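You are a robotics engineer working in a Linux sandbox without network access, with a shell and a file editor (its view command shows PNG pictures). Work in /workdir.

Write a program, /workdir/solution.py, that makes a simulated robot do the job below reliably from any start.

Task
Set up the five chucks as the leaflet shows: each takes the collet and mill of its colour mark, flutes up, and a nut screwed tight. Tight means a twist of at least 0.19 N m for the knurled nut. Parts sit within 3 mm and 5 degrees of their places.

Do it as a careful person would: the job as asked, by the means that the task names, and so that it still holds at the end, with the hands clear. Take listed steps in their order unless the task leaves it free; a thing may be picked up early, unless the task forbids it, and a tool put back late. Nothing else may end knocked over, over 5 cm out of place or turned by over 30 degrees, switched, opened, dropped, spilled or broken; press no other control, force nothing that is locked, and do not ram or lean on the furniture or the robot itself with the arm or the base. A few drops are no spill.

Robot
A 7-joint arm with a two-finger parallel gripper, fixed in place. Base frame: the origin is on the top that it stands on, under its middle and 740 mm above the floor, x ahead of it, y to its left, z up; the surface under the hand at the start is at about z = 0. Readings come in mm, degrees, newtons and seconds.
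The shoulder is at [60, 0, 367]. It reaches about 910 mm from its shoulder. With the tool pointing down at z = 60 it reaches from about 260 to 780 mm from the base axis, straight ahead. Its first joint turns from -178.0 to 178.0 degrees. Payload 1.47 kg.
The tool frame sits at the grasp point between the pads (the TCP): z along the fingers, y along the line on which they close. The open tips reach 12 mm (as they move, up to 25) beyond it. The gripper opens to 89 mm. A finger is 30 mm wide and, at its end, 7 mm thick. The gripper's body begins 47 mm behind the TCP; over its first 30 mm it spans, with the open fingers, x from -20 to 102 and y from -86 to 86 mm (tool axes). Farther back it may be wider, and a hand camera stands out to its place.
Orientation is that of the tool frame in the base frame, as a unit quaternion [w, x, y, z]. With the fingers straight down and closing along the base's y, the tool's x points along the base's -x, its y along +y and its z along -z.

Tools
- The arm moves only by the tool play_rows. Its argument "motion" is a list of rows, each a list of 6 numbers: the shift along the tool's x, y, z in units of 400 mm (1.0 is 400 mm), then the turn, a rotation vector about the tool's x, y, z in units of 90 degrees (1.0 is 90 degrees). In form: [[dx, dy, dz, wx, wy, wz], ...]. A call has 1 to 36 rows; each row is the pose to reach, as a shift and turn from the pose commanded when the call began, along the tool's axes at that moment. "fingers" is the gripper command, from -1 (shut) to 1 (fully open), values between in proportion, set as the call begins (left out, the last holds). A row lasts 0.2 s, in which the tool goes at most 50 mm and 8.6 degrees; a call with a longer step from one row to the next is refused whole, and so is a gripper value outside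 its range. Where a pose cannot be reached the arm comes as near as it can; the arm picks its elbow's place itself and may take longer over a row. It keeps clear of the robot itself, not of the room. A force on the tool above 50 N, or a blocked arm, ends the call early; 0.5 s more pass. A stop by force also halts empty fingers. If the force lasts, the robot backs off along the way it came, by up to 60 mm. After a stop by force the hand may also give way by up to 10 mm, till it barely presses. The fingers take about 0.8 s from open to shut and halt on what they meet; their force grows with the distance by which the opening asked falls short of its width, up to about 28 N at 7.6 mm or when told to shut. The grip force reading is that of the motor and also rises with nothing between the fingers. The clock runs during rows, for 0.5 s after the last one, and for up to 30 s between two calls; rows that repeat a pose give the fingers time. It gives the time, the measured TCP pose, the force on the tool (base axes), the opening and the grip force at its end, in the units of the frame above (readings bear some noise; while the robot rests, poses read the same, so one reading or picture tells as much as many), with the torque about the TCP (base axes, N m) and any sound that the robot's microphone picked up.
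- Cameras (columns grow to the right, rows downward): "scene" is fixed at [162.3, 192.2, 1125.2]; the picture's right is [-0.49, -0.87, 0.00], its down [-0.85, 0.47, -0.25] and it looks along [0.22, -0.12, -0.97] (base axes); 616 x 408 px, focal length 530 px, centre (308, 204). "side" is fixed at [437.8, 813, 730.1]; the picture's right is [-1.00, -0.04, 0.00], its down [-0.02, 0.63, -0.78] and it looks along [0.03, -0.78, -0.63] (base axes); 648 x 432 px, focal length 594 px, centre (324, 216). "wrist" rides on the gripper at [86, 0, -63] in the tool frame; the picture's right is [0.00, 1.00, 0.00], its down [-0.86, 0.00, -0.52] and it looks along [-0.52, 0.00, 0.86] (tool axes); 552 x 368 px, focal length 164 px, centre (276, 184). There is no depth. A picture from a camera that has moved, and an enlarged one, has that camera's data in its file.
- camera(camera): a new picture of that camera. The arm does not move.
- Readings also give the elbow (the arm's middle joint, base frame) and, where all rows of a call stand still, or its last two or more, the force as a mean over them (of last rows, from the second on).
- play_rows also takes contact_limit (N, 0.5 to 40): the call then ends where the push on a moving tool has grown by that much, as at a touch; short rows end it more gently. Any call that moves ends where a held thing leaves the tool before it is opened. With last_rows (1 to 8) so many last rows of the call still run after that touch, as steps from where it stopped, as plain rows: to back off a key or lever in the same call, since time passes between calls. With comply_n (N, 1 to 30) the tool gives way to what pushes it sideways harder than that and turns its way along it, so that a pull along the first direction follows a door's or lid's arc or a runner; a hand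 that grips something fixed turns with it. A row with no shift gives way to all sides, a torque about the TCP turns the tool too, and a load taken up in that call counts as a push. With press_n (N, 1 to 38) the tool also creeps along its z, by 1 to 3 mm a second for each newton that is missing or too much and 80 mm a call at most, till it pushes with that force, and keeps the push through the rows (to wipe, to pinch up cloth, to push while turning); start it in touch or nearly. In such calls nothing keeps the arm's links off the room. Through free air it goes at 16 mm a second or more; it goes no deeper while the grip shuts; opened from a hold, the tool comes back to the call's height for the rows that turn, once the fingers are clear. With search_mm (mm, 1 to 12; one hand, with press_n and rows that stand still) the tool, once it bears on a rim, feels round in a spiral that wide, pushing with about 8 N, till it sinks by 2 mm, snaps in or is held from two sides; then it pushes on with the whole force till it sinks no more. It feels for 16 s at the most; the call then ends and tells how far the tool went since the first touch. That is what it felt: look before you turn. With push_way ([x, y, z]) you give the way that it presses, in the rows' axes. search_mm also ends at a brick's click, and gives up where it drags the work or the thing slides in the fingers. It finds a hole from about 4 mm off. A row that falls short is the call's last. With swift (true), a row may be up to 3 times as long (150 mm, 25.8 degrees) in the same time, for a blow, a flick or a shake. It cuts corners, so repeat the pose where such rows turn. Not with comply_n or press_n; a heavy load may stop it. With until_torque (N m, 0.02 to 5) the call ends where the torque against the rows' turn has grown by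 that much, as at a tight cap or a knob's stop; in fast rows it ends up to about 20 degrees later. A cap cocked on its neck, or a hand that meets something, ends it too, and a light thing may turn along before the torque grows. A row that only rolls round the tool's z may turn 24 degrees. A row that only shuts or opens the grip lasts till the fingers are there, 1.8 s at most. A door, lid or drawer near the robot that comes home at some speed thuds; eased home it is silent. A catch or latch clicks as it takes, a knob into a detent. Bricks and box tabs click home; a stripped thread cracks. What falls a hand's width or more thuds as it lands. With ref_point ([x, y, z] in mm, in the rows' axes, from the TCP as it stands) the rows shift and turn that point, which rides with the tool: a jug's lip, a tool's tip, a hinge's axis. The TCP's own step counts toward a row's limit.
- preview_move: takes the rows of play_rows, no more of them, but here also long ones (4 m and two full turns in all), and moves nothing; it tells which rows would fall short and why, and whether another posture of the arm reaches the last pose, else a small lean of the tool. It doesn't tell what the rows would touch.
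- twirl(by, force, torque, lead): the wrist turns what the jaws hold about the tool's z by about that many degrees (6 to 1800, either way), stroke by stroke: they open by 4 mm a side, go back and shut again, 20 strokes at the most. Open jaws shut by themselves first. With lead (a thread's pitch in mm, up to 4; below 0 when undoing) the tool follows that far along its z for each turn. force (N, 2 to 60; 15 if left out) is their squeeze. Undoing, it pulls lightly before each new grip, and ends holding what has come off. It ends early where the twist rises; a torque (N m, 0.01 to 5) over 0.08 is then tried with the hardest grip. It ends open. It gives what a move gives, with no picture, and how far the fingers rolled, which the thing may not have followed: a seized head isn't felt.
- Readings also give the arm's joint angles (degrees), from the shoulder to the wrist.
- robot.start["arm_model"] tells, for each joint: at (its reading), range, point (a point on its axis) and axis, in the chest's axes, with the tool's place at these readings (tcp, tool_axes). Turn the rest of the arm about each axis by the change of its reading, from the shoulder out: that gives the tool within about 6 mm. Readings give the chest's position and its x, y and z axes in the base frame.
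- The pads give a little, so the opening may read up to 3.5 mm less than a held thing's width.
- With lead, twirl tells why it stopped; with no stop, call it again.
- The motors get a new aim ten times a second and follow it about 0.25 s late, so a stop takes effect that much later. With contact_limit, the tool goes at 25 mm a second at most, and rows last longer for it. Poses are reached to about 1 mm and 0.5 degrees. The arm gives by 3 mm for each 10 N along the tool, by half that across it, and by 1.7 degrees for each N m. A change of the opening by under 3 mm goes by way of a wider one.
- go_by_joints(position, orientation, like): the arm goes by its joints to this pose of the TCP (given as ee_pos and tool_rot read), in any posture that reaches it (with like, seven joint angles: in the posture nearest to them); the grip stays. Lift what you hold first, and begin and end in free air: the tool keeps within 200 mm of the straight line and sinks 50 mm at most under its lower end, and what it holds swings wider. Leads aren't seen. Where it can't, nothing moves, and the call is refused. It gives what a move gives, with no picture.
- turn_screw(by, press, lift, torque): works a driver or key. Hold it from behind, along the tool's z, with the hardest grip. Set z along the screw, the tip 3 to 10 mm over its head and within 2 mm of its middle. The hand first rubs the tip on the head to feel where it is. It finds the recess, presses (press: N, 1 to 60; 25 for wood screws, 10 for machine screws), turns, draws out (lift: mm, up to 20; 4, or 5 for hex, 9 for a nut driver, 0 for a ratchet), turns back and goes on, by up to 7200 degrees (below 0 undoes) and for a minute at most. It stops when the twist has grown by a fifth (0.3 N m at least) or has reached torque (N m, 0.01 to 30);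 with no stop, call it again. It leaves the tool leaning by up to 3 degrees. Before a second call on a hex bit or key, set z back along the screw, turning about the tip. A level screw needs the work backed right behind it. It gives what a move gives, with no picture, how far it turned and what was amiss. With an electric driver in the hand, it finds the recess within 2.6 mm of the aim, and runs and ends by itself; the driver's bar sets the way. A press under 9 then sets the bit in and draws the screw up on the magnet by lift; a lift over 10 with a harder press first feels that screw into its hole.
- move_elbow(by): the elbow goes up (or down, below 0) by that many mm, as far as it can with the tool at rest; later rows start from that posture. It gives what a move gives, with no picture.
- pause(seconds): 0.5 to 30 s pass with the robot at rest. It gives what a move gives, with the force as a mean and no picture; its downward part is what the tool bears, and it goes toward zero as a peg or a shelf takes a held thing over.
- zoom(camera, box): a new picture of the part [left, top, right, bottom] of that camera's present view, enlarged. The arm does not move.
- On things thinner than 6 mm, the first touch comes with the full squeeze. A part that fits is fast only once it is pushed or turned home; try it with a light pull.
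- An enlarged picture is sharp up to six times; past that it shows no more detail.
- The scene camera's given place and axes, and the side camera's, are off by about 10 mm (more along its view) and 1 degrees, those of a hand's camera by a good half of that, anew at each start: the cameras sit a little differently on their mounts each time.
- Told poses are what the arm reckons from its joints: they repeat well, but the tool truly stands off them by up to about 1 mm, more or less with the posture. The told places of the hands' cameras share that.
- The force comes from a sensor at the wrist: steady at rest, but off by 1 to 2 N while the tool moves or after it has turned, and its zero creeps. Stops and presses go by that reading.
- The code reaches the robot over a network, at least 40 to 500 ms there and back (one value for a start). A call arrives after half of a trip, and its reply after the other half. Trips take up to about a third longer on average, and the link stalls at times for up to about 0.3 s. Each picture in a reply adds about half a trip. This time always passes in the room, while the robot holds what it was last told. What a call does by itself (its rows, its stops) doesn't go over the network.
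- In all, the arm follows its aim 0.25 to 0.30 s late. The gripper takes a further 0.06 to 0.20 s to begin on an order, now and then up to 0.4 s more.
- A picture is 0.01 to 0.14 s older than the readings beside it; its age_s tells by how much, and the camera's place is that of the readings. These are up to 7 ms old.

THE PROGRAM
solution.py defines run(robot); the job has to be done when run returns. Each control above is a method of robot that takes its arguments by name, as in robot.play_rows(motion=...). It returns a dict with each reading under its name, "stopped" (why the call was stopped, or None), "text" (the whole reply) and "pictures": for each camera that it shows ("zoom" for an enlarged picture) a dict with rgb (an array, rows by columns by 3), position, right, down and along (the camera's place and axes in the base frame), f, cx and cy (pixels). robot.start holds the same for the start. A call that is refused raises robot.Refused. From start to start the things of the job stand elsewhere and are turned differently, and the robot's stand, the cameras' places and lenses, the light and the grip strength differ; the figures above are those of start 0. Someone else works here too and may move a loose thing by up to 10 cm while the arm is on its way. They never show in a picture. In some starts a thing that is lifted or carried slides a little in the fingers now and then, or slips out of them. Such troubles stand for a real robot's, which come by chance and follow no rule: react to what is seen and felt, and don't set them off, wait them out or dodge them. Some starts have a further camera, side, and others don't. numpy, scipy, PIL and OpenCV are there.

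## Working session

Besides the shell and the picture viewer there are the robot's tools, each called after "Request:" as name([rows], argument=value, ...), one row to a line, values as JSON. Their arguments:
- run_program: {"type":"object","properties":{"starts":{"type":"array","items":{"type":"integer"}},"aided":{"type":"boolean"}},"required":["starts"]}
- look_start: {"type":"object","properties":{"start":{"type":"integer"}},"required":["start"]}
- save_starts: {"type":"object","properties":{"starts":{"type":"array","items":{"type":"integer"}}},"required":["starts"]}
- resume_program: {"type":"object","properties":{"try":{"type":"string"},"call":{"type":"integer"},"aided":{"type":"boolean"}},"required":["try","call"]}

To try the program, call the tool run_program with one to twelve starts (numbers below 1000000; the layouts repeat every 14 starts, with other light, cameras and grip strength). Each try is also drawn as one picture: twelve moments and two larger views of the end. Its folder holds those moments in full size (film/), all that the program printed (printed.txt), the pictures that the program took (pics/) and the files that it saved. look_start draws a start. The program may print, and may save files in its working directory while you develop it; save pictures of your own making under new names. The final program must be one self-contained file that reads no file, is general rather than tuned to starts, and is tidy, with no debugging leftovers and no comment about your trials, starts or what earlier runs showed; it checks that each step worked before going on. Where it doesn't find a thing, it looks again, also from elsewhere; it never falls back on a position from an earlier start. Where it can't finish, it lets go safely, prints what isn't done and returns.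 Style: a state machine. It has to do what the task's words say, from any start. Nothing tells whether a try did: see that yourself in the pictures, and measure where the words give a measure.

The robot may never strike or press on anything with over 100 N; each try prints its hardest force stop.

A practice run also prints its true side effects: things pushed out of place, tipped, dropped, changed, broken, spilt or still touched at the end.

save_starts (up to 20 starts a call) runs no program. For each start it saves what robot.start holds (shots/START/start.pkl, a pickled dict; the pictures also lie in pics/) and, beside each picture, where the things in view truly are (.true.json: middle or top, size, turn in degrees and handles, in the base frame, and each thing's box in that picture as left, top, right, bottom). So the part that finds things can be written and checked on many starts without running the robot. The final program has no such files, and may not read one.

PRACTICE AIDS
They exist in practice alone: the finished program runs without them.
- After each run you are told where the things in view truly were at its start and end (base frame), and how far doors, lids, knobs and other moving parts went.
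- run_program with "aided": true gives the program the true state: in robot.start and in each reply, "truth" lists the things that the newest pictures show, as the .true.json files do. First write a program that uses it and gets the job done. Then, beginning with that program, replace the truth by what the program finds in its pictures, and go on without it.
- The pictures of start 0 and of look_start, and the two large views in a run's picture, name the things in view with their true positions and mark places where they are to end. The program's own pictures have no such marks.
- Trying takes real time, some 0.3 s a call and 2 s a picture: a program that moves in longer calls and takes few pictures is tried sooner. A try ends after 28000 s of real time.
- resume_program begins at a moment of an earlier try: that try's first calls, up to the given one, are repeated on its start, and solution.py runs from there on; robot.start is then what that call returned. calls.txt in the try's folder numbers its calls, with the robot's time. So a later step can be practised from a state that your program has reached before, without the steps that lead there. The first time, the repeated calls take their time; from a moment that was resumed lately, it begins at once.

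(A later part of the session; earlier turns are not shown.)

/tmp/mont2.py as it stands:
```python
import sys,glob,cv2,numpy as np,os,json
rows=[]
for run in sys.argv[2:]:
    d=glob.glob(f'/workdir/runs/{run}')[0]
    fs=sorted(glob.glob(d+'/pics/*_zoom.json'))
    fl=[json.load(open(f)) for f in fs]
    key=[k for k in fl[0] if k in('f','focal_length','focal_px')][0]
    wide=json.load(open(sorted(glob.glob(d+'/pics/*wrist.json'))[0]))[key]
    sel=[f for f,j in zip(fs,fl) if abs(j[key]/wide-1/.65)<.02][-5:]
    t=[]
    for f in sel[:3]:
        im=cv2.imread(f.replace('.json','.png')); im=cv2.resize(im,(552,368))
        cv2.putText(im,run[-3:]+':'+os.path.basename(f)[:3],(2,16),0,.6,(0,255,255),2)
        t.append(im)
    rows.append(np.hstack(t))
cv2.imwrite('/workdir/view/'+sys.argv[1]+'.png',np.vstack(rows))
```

Request:
run_program(starts=[312,313,314,315,316,317,318,319,320,321,322,323])

```text
start 312: the program ran to its end; ended at 1125 s after 626 calls; force stops 0; side effects: none; picture: runs/036_start312/film.png
truly, at the start (base frame, mm): chuck setting block middle [400.0, 64.0, 46.0], turned -136.0 degrees; red-topped collet middle [517.0, 0.0, 20.0], turned 40.0 degrees; red-banded mill middle [624.0, 337.0, 47.0], turned -135.0 degrees; yellow-topped collet middle [534.0, 448.0, 20.0], turned -3.0 degrees; yellow-banded mill middle [783.0, 179.0, 41.0], turned -135.0 degrees; green-topped collet middle [789.0, 20.0, 20.0], turned 90.0 degrees; green-banded mill middle [704.0, 258.0, 51.0], turned -135.0 degrees; blue-topped collet middle [624.0, 102.0, 20.0], turned 10.0 degrees; blue-banded mill middle [664.0, 298.0, 43.0], turned -135.0 degrees; white-topped collet middle [849.0, 263.0, 20.0], turned 50.0 degrees; white-banded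 mill middle [743.0, 218.0, 48.0], turned -135.0 degrees; knurled nut middle [175.0, -105.0, 19.0], turned -134.0 degrees; knurled nut middle [188.0, 70.0, 11.0], turned -125.0 degrees; knurled nut middle [368.0, -294.0, 11.0], turned 103.0 degrees; knurled nut middle [399.0, -96.0, 11.0], turned -30.0 degrees; knurled nut middle [272.0, -322.0, 16.0], turned 125.0 degrees
truly, at the end (base frame, mm): chuck setting block middle [400.0, 64.0, 46.0], turned -136.0 degrees; red-topped collet middle [518.0, 178.0, 82.0], turned 64.0 degrees; red-banded mill middle [518.0, 178.0, 104.0], turned -172.0 degrees; yellow-topped collet middle [459.0, 121.0, 82.0], turned -27.0 degrees; yellow-banded mill middle [459.0, 121.0, 98.0], turned -143.0 degrees; green-topped collet middle [400.0, 64.0, 82.0], turned 63.0 degrees; green-banded mill middle [400.0, 64.0, 108.0], turned -136.0 degrees; blue-topped collet middle [342.0, 7.0, 82.0], turned 4.0 degrees; blue-banded mill middle [342.0, 6.0, 100.0], turned -173.0 degrees; white-topped collet middle [282.0, -51.0, 82.0], turned 142.0 degrees; white-banded mill middle [282.0, -51.0, 105.0], turned -45.0 degrees; knurled nut middle [341.0, 7.0, 92.0], turned 56.0 degrees; knurled nut middle [518.0, 178.0, 92.0], turned 35.0 degrees; knurled nut middle [282.0, -51.0, 92.0], turned -24.0 degrees; knurled nut middle [400.0, 64.0, 91.0], turned 109.0 degrees; knurled nut middle [459.0, 121.0, 91.0], turned -68.0 degrees
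carry: the mill of the red chuck has left the fingers
grasp: the fingers did not close on the nut of the white chuck
approach: the nut of the yellow chuck rests otherwise than was thought
carry: the nut of the blue chuck has left the fingers
carry: the nut of the blue chuck has left the fingers

start 313: the program ran to its end; ended at 1219 s after 661 calls; force stops 0; side effects: none; picture: runs/036_start313/film.png
truly, at the start (base frame, mm): chuck setting block middle [348.0, 27.0, 46.0], turned 46.0 degrees; red-topped collet middle [451.0, -46.0, 20.0], turned 95.0 degrees; red-banded mill middle [595.0, 285.0, 47.0], turned -131.0 degrees; yellow-topped collet middle [297.0, 215.0, 20.0], turned 16.0 degrees; yellow-banded mill middle [764.0, 137.0, 41.0], turned -131.0 degrees; green-topped collet middle [868.0, 123.0, 20.0], turned -83.0 degrees; green-banded mill middle [680.0, 211.0, 51.0], turned -131.0 degrees; blue-topped collet middle [460.0, 324.0, 20.0], turned 136.0 degrees; blue-banded mill middle [638.0, 248.0, 43.0], turned -131.0 degrees; white-topped collet middle [627.0, 151.0, 25.0], turned -131.0 degrees; white-banded mill middle [722.0, 174.0, 48.0], turned -131.0 degrees; knurled nut middle [138.0, -152.0, 19.0], turned -135.0 degrees; knurled nut middle [111.0, -239.0, 19.0], turned -135.0 degrees; knurled nut middle [248.0, 156.0, 11.0], turned -56.0 degrees; knurled nut middle [135.0, -433.0, 11.0], turned 60.0 degrees; knurled nut middle [368.0, -410.0, 11.0], turned 120.0 degrees
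truly, at the end (base frame, mm): chuck setting block middle [348.0, 27.0, 46.0], turned 46.0 degrees; red-topped collet middle [234.0, -91.0, 82.0], turned -104.0 degrees; red-banded mill middle [233.0, -91.0, 104.0], turned 34.0 degrees; yellow-topped collet middle [291.0, -32.0, 82.0], turned -12.0 degrees; yellow-banded mill middle [291.0, -32.0, 98.0], turned -25.0 degrees; green-topped collet middle [348.0, 27.0, 82.0], turned 22.0 degrees; green-banded mill middle [348.0, 27.0, 108.0], turned -116.0 degrees; blue-topped collet middle [404.0, 86.0, 82.0], turned 107.0 degrees; blue-banded mill middle [405.0, 85.0, 100.0], turned -161.0 degrees; white-topped collet middle [461.0, 145.0, 82.0], turned -116.0 degrees; white-banded mill middle [461.0, 145.0, 105.0], turned -86.0 degrees; knurled nut middle [461.0, 145.0, 92.0], turned 17.0 degrees; knurled nut middle [348.0, 27.0, 92.0], turned 107.0 degrees; knurled nut middle [404.0, 86.0, 92.0], turned 18.0 degrees; knurled nut middle [234.0, -91.0, 91.0], turned 15.0 degrees; knurled nut middle [291.0, -32.0, 92.0], turned -69.0 degrees
verify: the collet of the white chuck does not sit right
carry: a move by the joints ended early (the held thing left the tool; the commanded pose is now the measured one)
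approach: the nut of the white chuck is not where it was
park: the nut of the white chuck had to be set down again

start 314: the program ran to its end; ended at 885 s after 524 calls; force stops 0; side effects: none; picture: runs/036_start314/film.png
truly, at the start (base frame, mm): chuck setting block middle [388.0, 61.0, 46.0], turned -134.0 degrees; red-topped collet middle [617.0, 144.0, 20.0], turned 122.0 degrees; red-banded mill middle [624.0, 337.0, 47.0], turned -135.0 degrees; yellow-topped collet middle [360.0, 256.0, 20.0], turned -47.0 degrees; yellow-banded mill middle [783.0, 179.0, 41.0], turned -135.0 degrees; green-topped collet middle [776.0, 62.0, 20.0], turned -60.0 degrees; green-banded mill middle [704.0, 258.0, 51.0], turned -135.0 degrees; blue-topped collet middle [517.0, 374.0, 20.0], turned 17.0 degrees; blue-banded mill middle [664.0, 298.0, 43.0], turned -135.0 degrees; white-topped collet middle [866.0, 100.0, 20.0], turned 35.0 degrees; white-banded mill middle [743.0, 219.0, 48.0], turned -135.0 degrees; knurled nut middle [364.0, -127.0, 11.0], turned -47.0 degrees; knurled nut middle [107.0, -199.0, 19.0], turned -140.0 degrees; knurled nut middle [187.0, -334.0, 17.0], turned -44.0 degrees; knurled nut middle [369.0, -304.0, 11.0], turned 53.0 degrees; knurled nut middle [250.0, -246.0, 19.0], turned -140.0 degrees
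truly, at the end (base frame, mm): chuck setting block middle [388.0, 61.0, 46.0], turned -134.0 degrees; red-topped collet middle [502.0, 179.0, 82.0], turned 99.0 degrees; red-banded mill middle [502.0, 179.0, 104.0], turned -172.0 degrees; yellow-topped collet middle [444.0, 121.0, 82.0], turned -116.0 degrees; yellow-banded mill middle [444.0, 121.0, 98.0], turned -143.0 degrees; green-topped collet middle [388.0, 61.0, 82.0], turned 133.0 degrees; green-banded mill middle [388.0, 61.0, 108.0], turned -157.0 degrees; blue-topped collet middle [331.0, 2.0, 82.0], turned -33.0 degrees; blue-banded mill middle [331.0, 2.0, 100.0], turned -157.0 degrees; white-topped collet middle [274.0, -57.0, 82.0], turned 144.0 degrees; white-banded mill middle [274.0, -57.0, 105.0], turned -45.0 degrees; knurled nut middle [331.0, 2.0, 92.0], turned 117.0 degrees; knurled nut middle [502.0, 179.0, 92.0], turned 109.0 degrees; knurled nut middle [445.0, 120.0, 92.0], turned -166.0 degrees; knurled nut middle [388.0, 61.0, 92.0], turned -166.0 degrees; knurled nut middle [274.0, -57.0, 92.0], turned 45.0 degrees
approach: the nut of the yellow chuck rests otherwise than was thought

start 315: the program ran to its end; ended at 1050 s after 601 calls; force stops 0; side effects: none; picture: runs/036_start315/film.png
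truly, at the start (base frame, mm): chuck setting block middle [400.0, 53.0, 46.0], turned -135.0 degrees; red-topped collet middle [434.0, 334.0, 20.0], turned 102.0 degrees; red-banded mill middle [624.0, 337.0, 47.0], turned -135.0 degrees; yellow-topped collet middle [390.0, 213.0, 20.0], turned -68.0 degrees; yellow-banded mill middle [783.0, 179.0, 41.0], turned -135.0 degrees; green-topped collet middle [467.0, -48.0, 20.0], turned 124.0 degrees; green-banded mill middle [704.0, 258.0, 51.0], turned -135.0 degrees; blue-topped collet middle [597.0, 78.0, 20.0], turned -142.0 degrees; blue-banded mill middle [664.0, 298.0, 43.0], turned -135.0 degrees; white-topped collet middle [827.0, 269.0, 20.0], turned -25.0 degrees; white-banded mill middle [743.0, 219.0, 48.0], turned -135.0 degrees; knurled nut middle [174.0, -113.0, 19.0], turned -135.0 degrees; knurled nut middle [407.0, -321.0, 11.0], turned -128.0 degrees; knurled nut middle [275.0, 100.0, 11.0], turned 77.0 degrees; knurled nut middle [44.0, -297.0, 11.0], turned -121.0 degrees; knurled nut middle [279.0, -305.0, 18.0], turned -131.0 degrees
truly, at the end (base frame, mm): chuck setting block middle [399.0, 53.0, 46.0], turned -135.0 degrees; red-topped collet middle [516.0, 169.0, 82.0], turned 73.0 degrees; red-banded mill middle [516.0, 169.0, 104.0], turned -150.0 degrees; yellow-topped collet middle [457.0, 111.0, 82.0], turned -121.0 degrees; yellow-banded mill middle [458.0, 111.0, 98.0], turned -151.0 degrees; green-topped collet middle [400.0, 53.0, 82.0], turned 127.0 degrees; green-banded mill middle [400.0, 54.0, 108.0], turned -144.0 degrees; blue-topped collet middle [342.0, -5.0, 82.0], turned -121.0 degrees; blue-banded mill middle [342.0, -5.0, 100.0], turned -157.0 degrees; white-topped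 collet middle [284.0, -62.0, 82.0], turned 46.0 degrees; white-banded mill middle [283.0, -62.0, 105.0], turned -52.0 degrees; knurled nut middle [342.0, -5.0, 92.0], turned 40.0 degrees; knurled nut middle [457.0, 111.0, 92.0], turned 81.0 degrees; knurled nut middle [515.0, 169.0, 92.0], turned -146.0 degrees; knurled nut middle [399.0, 53.0, 92.0], turned 122.0 degrees; knurled nut middle [284.0, -63.0, 91.0], turned 80.0 degrees
approach: the nut of the white chuck rests otherwise than was thought
carry: a move by the joints ended early (the held thing left the tool; the commanded pose is now the measured one)

start 316: the program ran to its end; ended at 1142 s after 585 calls; force stops 0; side effects: none; picture: runs/036_start316/film.png
truly, at the start (base frame, mm): chuck setting block middle [243.0, -340.0, 46.0], turned -85.0 degrees; red-topped collet middle [357.0, -354.0, 20.0], turned -9.0 degrees; red-banded mill middle [193.0, 16.0, 47.0], turned -86.0 degrees; yellow-topped collet middle [112.0, -296.0, 20.0], turned -140.0 degrees; yellow-banded mill middle [417.0, 32.0, 41.0], turned -86.0 degrees; green-topped collet middle [532.0, -70.0, 20.0], turned -21.0 degrees; green-banded mill middle [305.0, 24.0, 51.0], turned -86.0 degrees; blue-topped collet middle [108.0, -148.0, 20.0], turned 32.0 degrees; blue-banded mill middle [249.0, 20.0, 43.0], turned -86.0 degrees; white-topped collet middle [482.0, 115.0, 20.0], turned -32.0 degrees; white-banded mill middle [361.0, 28.0, 48.0], turned -86.0 degrees; knurled nut middle [190.0, -614.0, 19.0], turned -92.0 degrees; knurled nut middle [410.0, -615.0, 16.0], turned 89.0 degrees; knurled nut middle [275.0, -616.0, 19.0], turned -92.0 degrees; knurled nut middle [224.0, -746.0, 16.0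], turned 130.0 degrees; knurled nut middle [400.0, -727.0, 16.0], turned 87.0 degrees
truly, at the end (base frame, mm): chuck setting block middle [243.0, -340.0, 46.0], turned -85.0 degrees; red-topped collet middle [230.0, -177.0, 82.0], turned -1.0 degrees; red-banded mill middle [230.0, -177.0, 104.0], turned -153.0 degrees; yellow-topped collet middle [236.0, -258.0, 82.0], turned -158.0 degrees; yellow-banded mill middle [236.0, -258.0, 98.0], turned -169.0 degrees; green-topped collet middle [243.0, -340.0, 82.0], turned -132.0 degrees; green-banded mill middle [243.0, -340.0, 108.0], turned -93.0 degrees; blue-topped collet middle [250.0, -422.0, 82.0], turned 46.0 degrees; blue-banded mill middle [250.0, -422.0, 100.0], turned -174.0 degrees; white-topped collet middle [257.0, -504.0, 82.0], turned -120.0 degrees; white-banded mill middle [257.0, -504.0, 105.0], turned -145.0 degrees; knurled nut middle [236.0, -258.0, 92.0], turned 26.0 degrees; knurled nut middle [243.0, -340.0, 92.0], turned 171.0 degrees; knurled nut middle [256.0, -503.0, 92.0], turned 40.0 degrees; knurled nut middle [250.0, -422.0, 92.0], turned -146.0 degrees; knurled nut middle [229.0, -176.0, 92.0], turned -118.0 degrees
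approach: the nut of the green chuck rests otherwise than was thought
approach: the nut of the blue chuck rests otherwise than was thought
approach: the nut of the red chuck rests otherwise than was thought

start 317: the program ran to its end; ended at 1833 s after 867 calls; force stops 0; side effects: none; picture: runs/036_start317/film.png
truly, at the start (base frame, mm): chuck setting block middle [351.0, 28.0, 46.0], turned -136.0 degrees; red-topped collet middle [538.0, 44.0, 20.0], turned 82.0 degrees; red-banded mill middle [589.0, 302.0, 47.0], turned -135.0 degrees; yellow-topped collet middle [473.0, 327.0, 20.0], turned 86.0 degrees; yellow-banded mill middle [747.0, 144.0, 41.0], turned -135.0 degrees; green-topped collet middle [474.0, -21.0, 20.0], turned -48.0 degrees; green-banded mill middle [668.0, 223.0, 51.0], turned -135.0 degrees; blue-topped collet middle [770.0, 13.0, 20.0], turned 59.0 degrees; blue-banded mill middle [629.0, 262.0, 43.0], turned -135.0 degrees; white-topped collet middle [762.0, 225.0, 20.0], turned -23.0 degrees; white-banded mill middle [708.0, 183.0, 48.0], turned -135.0 degrees; knurled nut middle [138.0, -152.0, 19.0], turned -135.0 degrees; knurled nut middle [72.0, -395.0, 11.0], turned 41.0 degrees; knurled nut middle [198.0, -212.0, 19.0], turned -135.0 degrees; knurled nut middle [332.0, -158.0, 11.0], turned -117.0 degrees; knurled nut middle [328.0, -371.0, 11.0], turned -58.0 degrees
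truly, at the end (base frame, mm): chuck setting block middle [351.0, 28.0, 46.0], turned -136.0 degrees; red-topped collet middle [469.0, 142.0, 82.0], turned 101.0 degrees; red-banded mill middle [469.0, 142.0, 104.0], turned -158.0 degrees; yellow-topped collet middle [410.0, 85.0, 82.0], turned 72.0 degrees; yellow-banded mill middle [410.0, 85.0, 98.0], turned -158.0 degrees; green-topped collet middle [351.0, 29.0, 82.0], turned -46.0 degrees; green-banded mill middle [351.0, 29.0, 108.0], turned -132.0 degrees; blue-topped collet middle [292.0, -29.0, 82.0], turned 113.0 degrees; blue-banded mill middle [292.0, -29.0, 100.0], turned -144.0 degrees; white-topped collet middle [232.0, -85.0, 82.0], turned -165.0 degrees; white-banded mill middle [232.0, -85.0, 105.0], turned 16.0 degrees; knurled nut middle [292.0, -29.0, 92.0], turned 96.0 degrees; knurled nut middle [351.0, 28.0, 92.0], turned -96.0 degrees; knurled nut middle [233.0, -86.0, 91.0], turned -113.0 degrees; knurled nut middle [410.0, 85.0, 92.0], turned -5.0 degrees; knurled nut middle [468.0, 142.0, 92.0], turned 147.0 degrees
insert: the mill of the white chuck does not go home
insert: the mill of the white chuck does not go home
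verify: the mill of the white chuck does not sit right
shove: the hand cannot get round the mill of the white chuck
nudge: the hand cannot get round the mill of the white chuck
insert: the mill of the white chuck does not go home
grasp: the fingers did not close on the mill of the white chuck

start 318: the program ran to its end; ended at 1130 s after 626 calls; force stops 0; side effects: none; picture: runs/036_start318/film.png
truly, at the start (base frame, mm): chuck setting block middle [344.0, 36.0, 46.0], turned -122.0 degrees; red-topped collet middle [770.0, 8.0, 20.0], turned -67.0 degrees; red-banded mill middle [589.0, 302.0, 47.0], turned -135.0 degrees; yellow-topped collet middle [532.0, 245.0, 25.0], turned -135.0 degrees; yellow-banded mill middle [747.0, 144.0, 41.0], turned -135.0 degrees; green-topped collet middle [572.0, 206.0, 25.0], turned -135.0 degrees; green-banded mill middle [668.0, 223.0, 51.0], turned -135.0 degrees; blue-topped collet middle [790.0, 234.0, 20.0], turned 143.0 degrees; blue-banded mill middle [629.0, 262.0, 43.0], turned -135.0 degrees; white-topped collet middle [507.0, 314.0, 20.0], turned -11.0 degrees; white-banded mill middle [708.0, 183.0, 48.0], turned -135.0 degrees; knurled nut middle [110.0, -167.0, 19.0], turned -130.0 degrees; knurled nut middle [92.0, -255.0, 19.0], turned -130.0 degrees; knurled nut middle [198.0, -287.0, 19.0], turned 31.0 degrees; knurled nut middle [132.0, -408.0, 11.0], turned -17.0 degrees; knurled nut middle [302.0, -386.0, 11.0], turned 58.0 degrees
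truly, at the end (base frame, mm): chuck setting block middle [344.0, 36.0, 46.0], turned -122.0 degrees; red-topped collet middle [430.0, 176.0, 82.0], turned 32.0 degrees; red-banded mill middle [430.0, 176.0, 104.0], turned -118.0 degrees; yellow-topped collet middle [387.0, 106.0, 82.0], turned -123.0 degrees; yellow-banded mill middle [387.0, 107.0, 98.0], turned -112.0 degrees; green-topped collet middle [344.0, 36.0, 82.0], turned -163.0 degrees; green-banded mill middle [344.0, 36.0, 108.0], turned 168.0 degrees; blue-topped collet middle [301.0, -33.0, 82.0], turned -124.0 degrees; blue-banded mill middle [301.0, -33.0, 100.0], turned -157.0 degrees; white-topped collet middle [258.0, -103.0, 82.0], turned -131.0 degrees; white-banded mill middle [258.0, -103.0, 105.0], turned -142.0 degrees; knurled nut middle [257.0, -103.0, 92.0], turned 101.0 degrees; knurled nut middle [430.0, 176.0, 92.0], turned 80.0 degrees; knurled nut middle [344.0, 36.0, 92.0], turned -178.0 degrees; knurled nut middle [387.0, 106.0, 91.0], turned 171.0 degrees; knurled nut middle [300.0, -34.0, 92.0], turned -76.0 degrees
carry: the mill of the red chuck has left the fingers
insert: the mill of the green chuck does not go home
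insert: the mill of the green chuck does not go home
insert: the mill of the green chuck does not go home

start 319: the program ran to its end; ended at 1925 s after 920 calls; force stops 0; side effects: none; picture: runs/036_start319/film.png
truly, at the start (base frame, mm): chuck setting block middle [337.0, 21.0, 46.0], turned -132.0 degrees; red-topped collet middle [529.0, 61.0, 20.0], turned 149.0 degrees; red-banded mill middle [589.0, 302.0, 47.0], turned -135.0 degrees; yellow-topped collet middle [789.0, 255.0, 20.0], turned -156.0 degrees; yellow-banded mill middle [747.0, 144.0, 41.0], turned -135.0 degrees; green-topped collet middle [414.0, -59.0, 20.0], turned 52.0 degrees; green-banded mill middle [668.0, 223.0, 51.0], turned -135.0 degrees; blue-topped collet middle [324.0, 196.0, 20.0], turned 75.0 degrees; blue-banded mill middle [629.0, 262.0, 43.0], turned -135.0 degrees; white-topped collet middle [415.0, 285.0, 20.0], turned -153.0 degrees; white-banded mill middle [708.0, 183.0, 48.0], turned -135.0 degrees; knurled nut middle [138.0, -152.0, 19.0], turned -135.0 degrees; knurled nut middle [353.0, -381.0, 11.0], turned 17.0 degrees; knurled nut middle [361.0, -140.0, 11.0], turned 75.0 degrees; knurled nut middle [205.0, -451.0, 11.0], turned -1.0 degrees; knurled nut middle [219.0, -302.0, 19.0], turned 167.0 degrees
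truly, at the end (base frame, mm): chuck setting block middle [337.0, 21.0, 46.0], turned -132.0 degrees; red-topped collet middle [446.0, 144.0, 82.0], turned 144.0 degrees; red-banded mill middle [446.0, 144.0, 104.0], turned -150.0 degrees; yellow-topped collet middle [392.0, 82.0, 82.0], turned 129.0 degrees; yellow-banded mill middle [392.0, 83.0, 98.0], turned -142.0 degrees; green-topped collet middle [338.0, 21.0, 82.0], turned 60.0 degrees; green-banded mill middle [338.0, 21.0, 108.0], turned -173.0 degrees; blue-topped collet middle [283.0, -40.0, 82.0], turned 105.0 degrees; blue-banded mill middle [282.0, -39.0, 100.0], turned -105.0 degrees; white-topped collet middle [228.0, -102.0, 82.0], turned 18.0 degrees; white-banded mill middle [228.0, -102.0, 105.0], turned 47.0 degrees; knurled nut middle [138.0, -152.0, 19.0], turned -135.0 degrees; knurled nut middle [446.0, 144.0, 92.0], turned -109.0 degrees; knurled nut middle [337.0, 21.0, 92.0], turned -150.0 degrees; knurled nut middle [392.0, 82.0, 92.0], turned -137.0 degrees; knurled nut middle [283.0, -40.0, 91.0], turned 2.0 degrees
nudge: the hand cannot get round the nut of the white chuck
not done: the nut of the white chuck

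start 320: the program ran to its end; ended at 966 s after 533 calls; force stops 0; side effects: none; picture: runs/036_start320/film.png
truly, at the start (base frame, mm): chuck setting block middle [399.0, 71.0, 46.0], turned -137.0 degrees; red-topped collet middle [828.0, 16.0, 20.0], turned -176.0 degrees; red-banded mill middle [621.0, 351.0, 47.0], turned -133.0 degrees; yellow-topped collet middle [597.0, 119.0, 20.0], turned -18.0 degrees; yellow-banded mill middle [785.0, 199.0, 41.0], turned -133.0 degrees; green-topped collet middle [325.0, 156.0, 20.0], turned 10.0 degrees; green-banded mill middle [703.0, 275.0, 51.0], turned -133.0 degrees; blue-topped collet middle [785.0, 54.0, 20.0], turned -142.0 degrees; blue-banded mill middle [662.0, 313.0, 43.0], turned -133.0 degrees; white-topped collet middle [551.0, 389.0, 20.0], turned 63.0 degrees; white-banded mill middle [744.0, 237.0, 48.0], turned -133.0 degrees; knurled nut middle [218.0, 72.0, 11.0], turned 101.0 degrees; knurled nut middle [131.0, -213.0, 19.0], turned -122.0 degrees; knurled nut middle [355.0, -135.0, 11.0], turned 48.0 degrees; knurled nut middle [386.0, -348.0, 11.0], turned 122.0 degrees; knurled nut middle [258.0, -418.0, 11.0], turned -91.0 degrees
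truly, at the end (base frame, mm): chuck setting block middle [399.0, 71.0, 46.0], turned -137.0 degrees; red-topped collet middle [519.0, 182.0, 82.0], turned -110.0 degrees; red-banded mill middle [519.0, 182.0, 104.0], turned -149.0 degrees; yellow-topped collet middle [460.0, 127.0, 82.0], turned 25.0 degrees; yellow-banded mill middle [460.0, 127.0, 98.0], turned -106.0 degrees; green-topped collet middle [399.0, 71.0, 82.0], turned -18.0 degrees; green-banded mill middle [399.0, 71.0, 108.0], turned 174.0 degrees; blue-topped collet middle [340.0, 15.0, 82.0], turned 23.0 degrees; blue-banded mill middle [340.0, 15.0, 100.0], turned -141.0 degrees; white-topped collet middle [278.0, -40.0, 82.0], turned -77.0 degrees; white-banded mill middle [278.0, -40.0, 105.0], turned -36.0 degrees; knurled nut middle [460.0, 127.0, 92.0], turned -131.0 degrees; knurled nut middle [279.0, -41.0, 92.0], turned 94.0 degrees; knurled nut middle [339.0, 15.0, 92.0], turned 155.0 degrees; knurled nut middle [399.0, 71.0, 92.0], turned -44.0 degrees; knurled nut middle [520.0, 182.0, 91.0], turned 121.0 degrees
grasp: a straight move ended early (None)

start 321: the program ran to its end; ended at 902 s after 566 calls; force stops 0; side effects: none; picture: runs/036_start321/film.png
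truly, at the start (base frame, mm): chuck setting block middle [370.0, -195.0, 46.0], turned 180.0 degrees; red-topped collet middle [528.0, -313.0, 20.0], turned 20.0 degrees; red-banded mill middle [730.0, -153.0, 47.0], turned 180.0 degrees; yellow-topped collet middle [476.0, -22.0, 20.0], turned -118.0 degrees; yellow-banded mill middle [730.0, -377.0, 41.0], turned 180.0 degrees; green-topped collet middle [295.0, -297.0, 20.0], turned -105.0 degrees; green-banded mill middle [730.0, -265.0, 51.0], turned 180.0 degrees; blue-topped collet middle [724.0, 32.0, 20.0], turned 48.0 degrees; blue-banded mill middle [730.0, -209.0, 43.0], turned 180.0 degrees; white-topped collet middle [650.0, -540.0, 20.0], turned 133.0 degrees; white-banded mill middle [730.0, -321.0, 48.0], turned 180.0 degrees; knurled nut middle [98.0, -175.0, 19.0], turned 176.0 degrees; knurled nut middle [15.0, -212.0, 19.0], turned 176.0 degrees; knurled nut middle [92.0, -260.0, 19.0], turned 176.0 degrees; knurled nut middle [-130.0, -306.0, 11.0], turned -165.0 degrees; knurled nut middle [23.0, -384.0, 17.0], turned -156.0 degrees
truly, at the end (base frame, mm): chuck setting block middle [370.0, -195.0, 46.0], turned 180.0 degrees; red-topped collet middle [534.0, -196.0, 82.0], turned 31.0 degrees; red-banded mill middle [535.0, -196.0, 104.0], turned 150.0 degrees; yellow-topped collet middle [452.0, -195.0, 82.0], turned -141.0 degrees; yellow-banded mill middle [452.0, -195.0, 98.0], turned -158.0 degrees; green-topped collet middle [370.0, -195.0, 82.0], turned -90.0 degrees; green-banded mill middle [371.0, -195.0, 108.0], turned -167.0 degrees; blue-topped collet middle [288.0, -195.0, 82.0], turned 20.0 degrees; blue-banded mill middle [288.0, -195.0, 100.0], turned 172.0 degrees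; white-topped collet middle [206.0, -195.0, 82.0], turned -73.0 degrees; white-banded mill middle [206.0, -195.0, 105.0], turned 37.0 degrees; knurled nut middle [206.0, -195.0, 92.0], turned -66.0 degrees; knurled nut middle [452.0, -195.0, 92.0], turned -5.0 degrees; knurled nut middle [288.0, -195.0, 91.0], turned 15.0 degrees; knurled nut middle [534.0, -195.0, 91.0], turned 53.0 degrees; knurled nut middle [370.0, -195.0, 91.0], turned 18.0 degrees
approach: the nut of the green chuck rests otherwise than was thought

start 322: the program ran to its end; ended at 920 s after 513 calls; force stops 0; side effects: none; picture: runs/036_start322/film.png
truly, at the start (base frame, mm): chuck setting block middle [373.0, 6.0, 46.0], turned -133.0 degrees; red-topped collet middle [571.0, 28.0, 20.0], turned 145.0 degrees; red-banded mill middle [589.0, 302.0, 47.0], turned -135.0 degrees; yellow-topped collet middle [457.0, 303.0, 20.0], turned 76.0 degrees; yellow-banded mill middle [747.0, 144.0, 41.0], turned -135.0 degrees; green-topped collet middle [794.0, 211.0, 20.0], turned -36.0 degrees; green-banded mill middle [668.0, 223.0, 51.0], turned -135.0 degrees; blue-topped collet middle [790.0, -38.0, 20.0], turned -59.0 degrees; blue-banded mill middle [629.0, 262.0, 43.0], turned -135.0 degrees; white-topped collet middle [612.0, 166.0, 25.0], turned -135.0 degrees; white-banded mill middle [708.0, 183.0, 48.0], turned -135.0 degrees; knurled nut middle [168.0, 32.0, 11.0], turned -116.0 degrees; knurled nut middle [109.0, -218.0, 19.0], turned -135.0 degrees; knurled nut middle [195.0, -190.0, 19.0], turned -135.0 degrees; knurled nut middle [110.0, -354.0, 11.0], turned 79.0 degrees; knurled nut middle [377.0, -386.0, 11.0], turned -98.0 degrees
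truly, at the end (base frame, mm): chuck setting block middle [373.0, 6.0, 46.0], turned -133.0 degrees; red-topped collet middle [486.0, 126.0, 82.0], turned 139.0 degrees; red-banded mill middle [486.0, 126.0, 104.0], turned -136.0 degrees; yellow-topped collet middle [430.0, 66.0, 82.0], turned 74.0 degrees; yellow-banded mill middle [429.0, 66.0, 98.0], turned -150.0 degrees; green-topped collet middle [374.0, 6.0, 82.0], turned 2.0 degrees; green-banded mill middle [374.0, 6.0, 108.0], turned -178.0 degrees; blue-topped collet middle [317.0, -54.0, 82.0], turned -163.0 degrees; blue-banded mill middle [317.0, -54.0, 100.0], turned -177.0 degrees; white-topped collet middle [262.0, -114.0, 82.0], turned 179.0 degrees; white-banded mill middle [262.0, -114.0, 105.0], turned -128.0 degrees; knurled nut middle [373.0, 6.0, 92.0], turned 11.0 degrees; knurled nut middle [485.0, 126.0, 92.0], turned 37.0 degrees; knurled nut middle [261.0, -114.0, 91.0], turned 9.0 degrees; knurled nut middle [429.0, 66.0, 92.0], turned -28.0 degrees; knurled nut middle [317.0, -54.0, 92.0], turned 94.0 degrees

start 323: the program ran to its end; ended at 924 s after 562 calls; force stops 0; side effects: none; picture: runs/036_start323/film.png
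truly, at the start (base frame, mm): chuck setting block middle [359.0, -2.0, 46.0], turned -136.0 degrees; red-topped collet middle [519.0, 6.0, 20.0], turned 179.0 degrees; red-banded mill middle [589.0, 302.0, 47.0], turned -135.0 degrees; yellow-topped collet middle [578.0, 65.0, 20.0], turned -160.0 degrees; yellow-banded mill middle [747.0, 144.0, 41.0], turned -135.0 degrees; green-topped collet middle [291.0, 75.0, 20.0], turned 166.0 degrees; green-banded mill middle [668.0, 223.0, 51.0], turned -135.0 degrees; blue-topped collet middle [831.0, 108.0, 20.0], turned 60.0 degrees; blue-banded mill middle [629.0, 262.0, 43.0], turned -135.0 degrees; white-topped collet middle [414.0, 292.0, 20.0], turned 83.0 degrees; white-banded mill middle [708.0, 183.0, 48.0], turned -135.0 degrees; knurled nut middle [138.0, -152.0, 19.0], turned -135.0 degrees; knurled nut middle [111.0, -239.0, 19.0], turned -135.0 degrees; knurled nut middle [305.0, -278.0, 16.0], turned 45.0 degrees; knurled nut middle [48.0, -369.0, 11.0], turned 54.0 degrees; knurled nut middle [363.0, -396.0, 11.0], turned 116.0 degrees
truly, at the end (base frame, mm): chuck setting block middle [359.0, -2.0, 46.0], turned -136.0 degrees; red-topped collet middle [477.0, 113.0, 82.0], turned -166.0 degrees; red-banded mill middle [477.0, 114.0, 104.0], turned -112.0 degrees; yellow-topped collet middle [418.0, 56.0, 82.0], turned -147.0 degrees; yellow-banded mill middle [418.0, 56.0, 98.0], turned -150.0 degrees; green-topped collet middle [360.0, -2.0, 82.0], turned 95.0 degrees; green-banded mill middle [360.0, -2.0, 108.0], turned -166.0 degrees; blue-topped collet middle [301.0, -59.0, 82.0], turned -64.0 degrees; blue-banded mill middle [301.0, -59.0, 100.0], turned -158.0 degrees; white-topped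 collet middle [242.0, -116.0, 82.0], turned 106.0 degrees; white-banded mill middle [242.0, -116.0, 105.0], turned -65.0 degrees; knurled nut middle [242.0, -117.0, 92.0], turned 170.0 degrees; knurled nut middle [477.0, 113.0, 92.0], turned 121.0 degrees; knurled nut middle [301.0, -59.0, 91.0], turned -72.0 degrees; knurled nut middle [359.0, -2.0, 92.0], turned -40.0 degrees; knurled nut middle [418.0, 55.0, 92.0], turned -91.0 degrees
approach: the nut of the blue chuck rests otherwise than was thought
```

```bash
md5sum /workdir/solution.py; cd /workdir/dev && python /tmp/mont2.py a 036_start312 036_start313 036_start314 036_start315 036_start316 036_start317 && python /tmp/mont2.py b 036_start318 036_start319 036_start320 036_start321 036_start322 036_start323; ls -la /workdir/view/a.png /workdir/view/b.png
```

```text
5c54e64ab3e6f52c15bc3df25c216bd0  /workdir/solution.py
-rw-r--r-- 1 agent agent 5292819 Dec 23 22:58 /workdir/view/a.png
-rw-r--r-- 1 agent agent 5180520 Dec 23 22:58 /workdir/view/b.png
```

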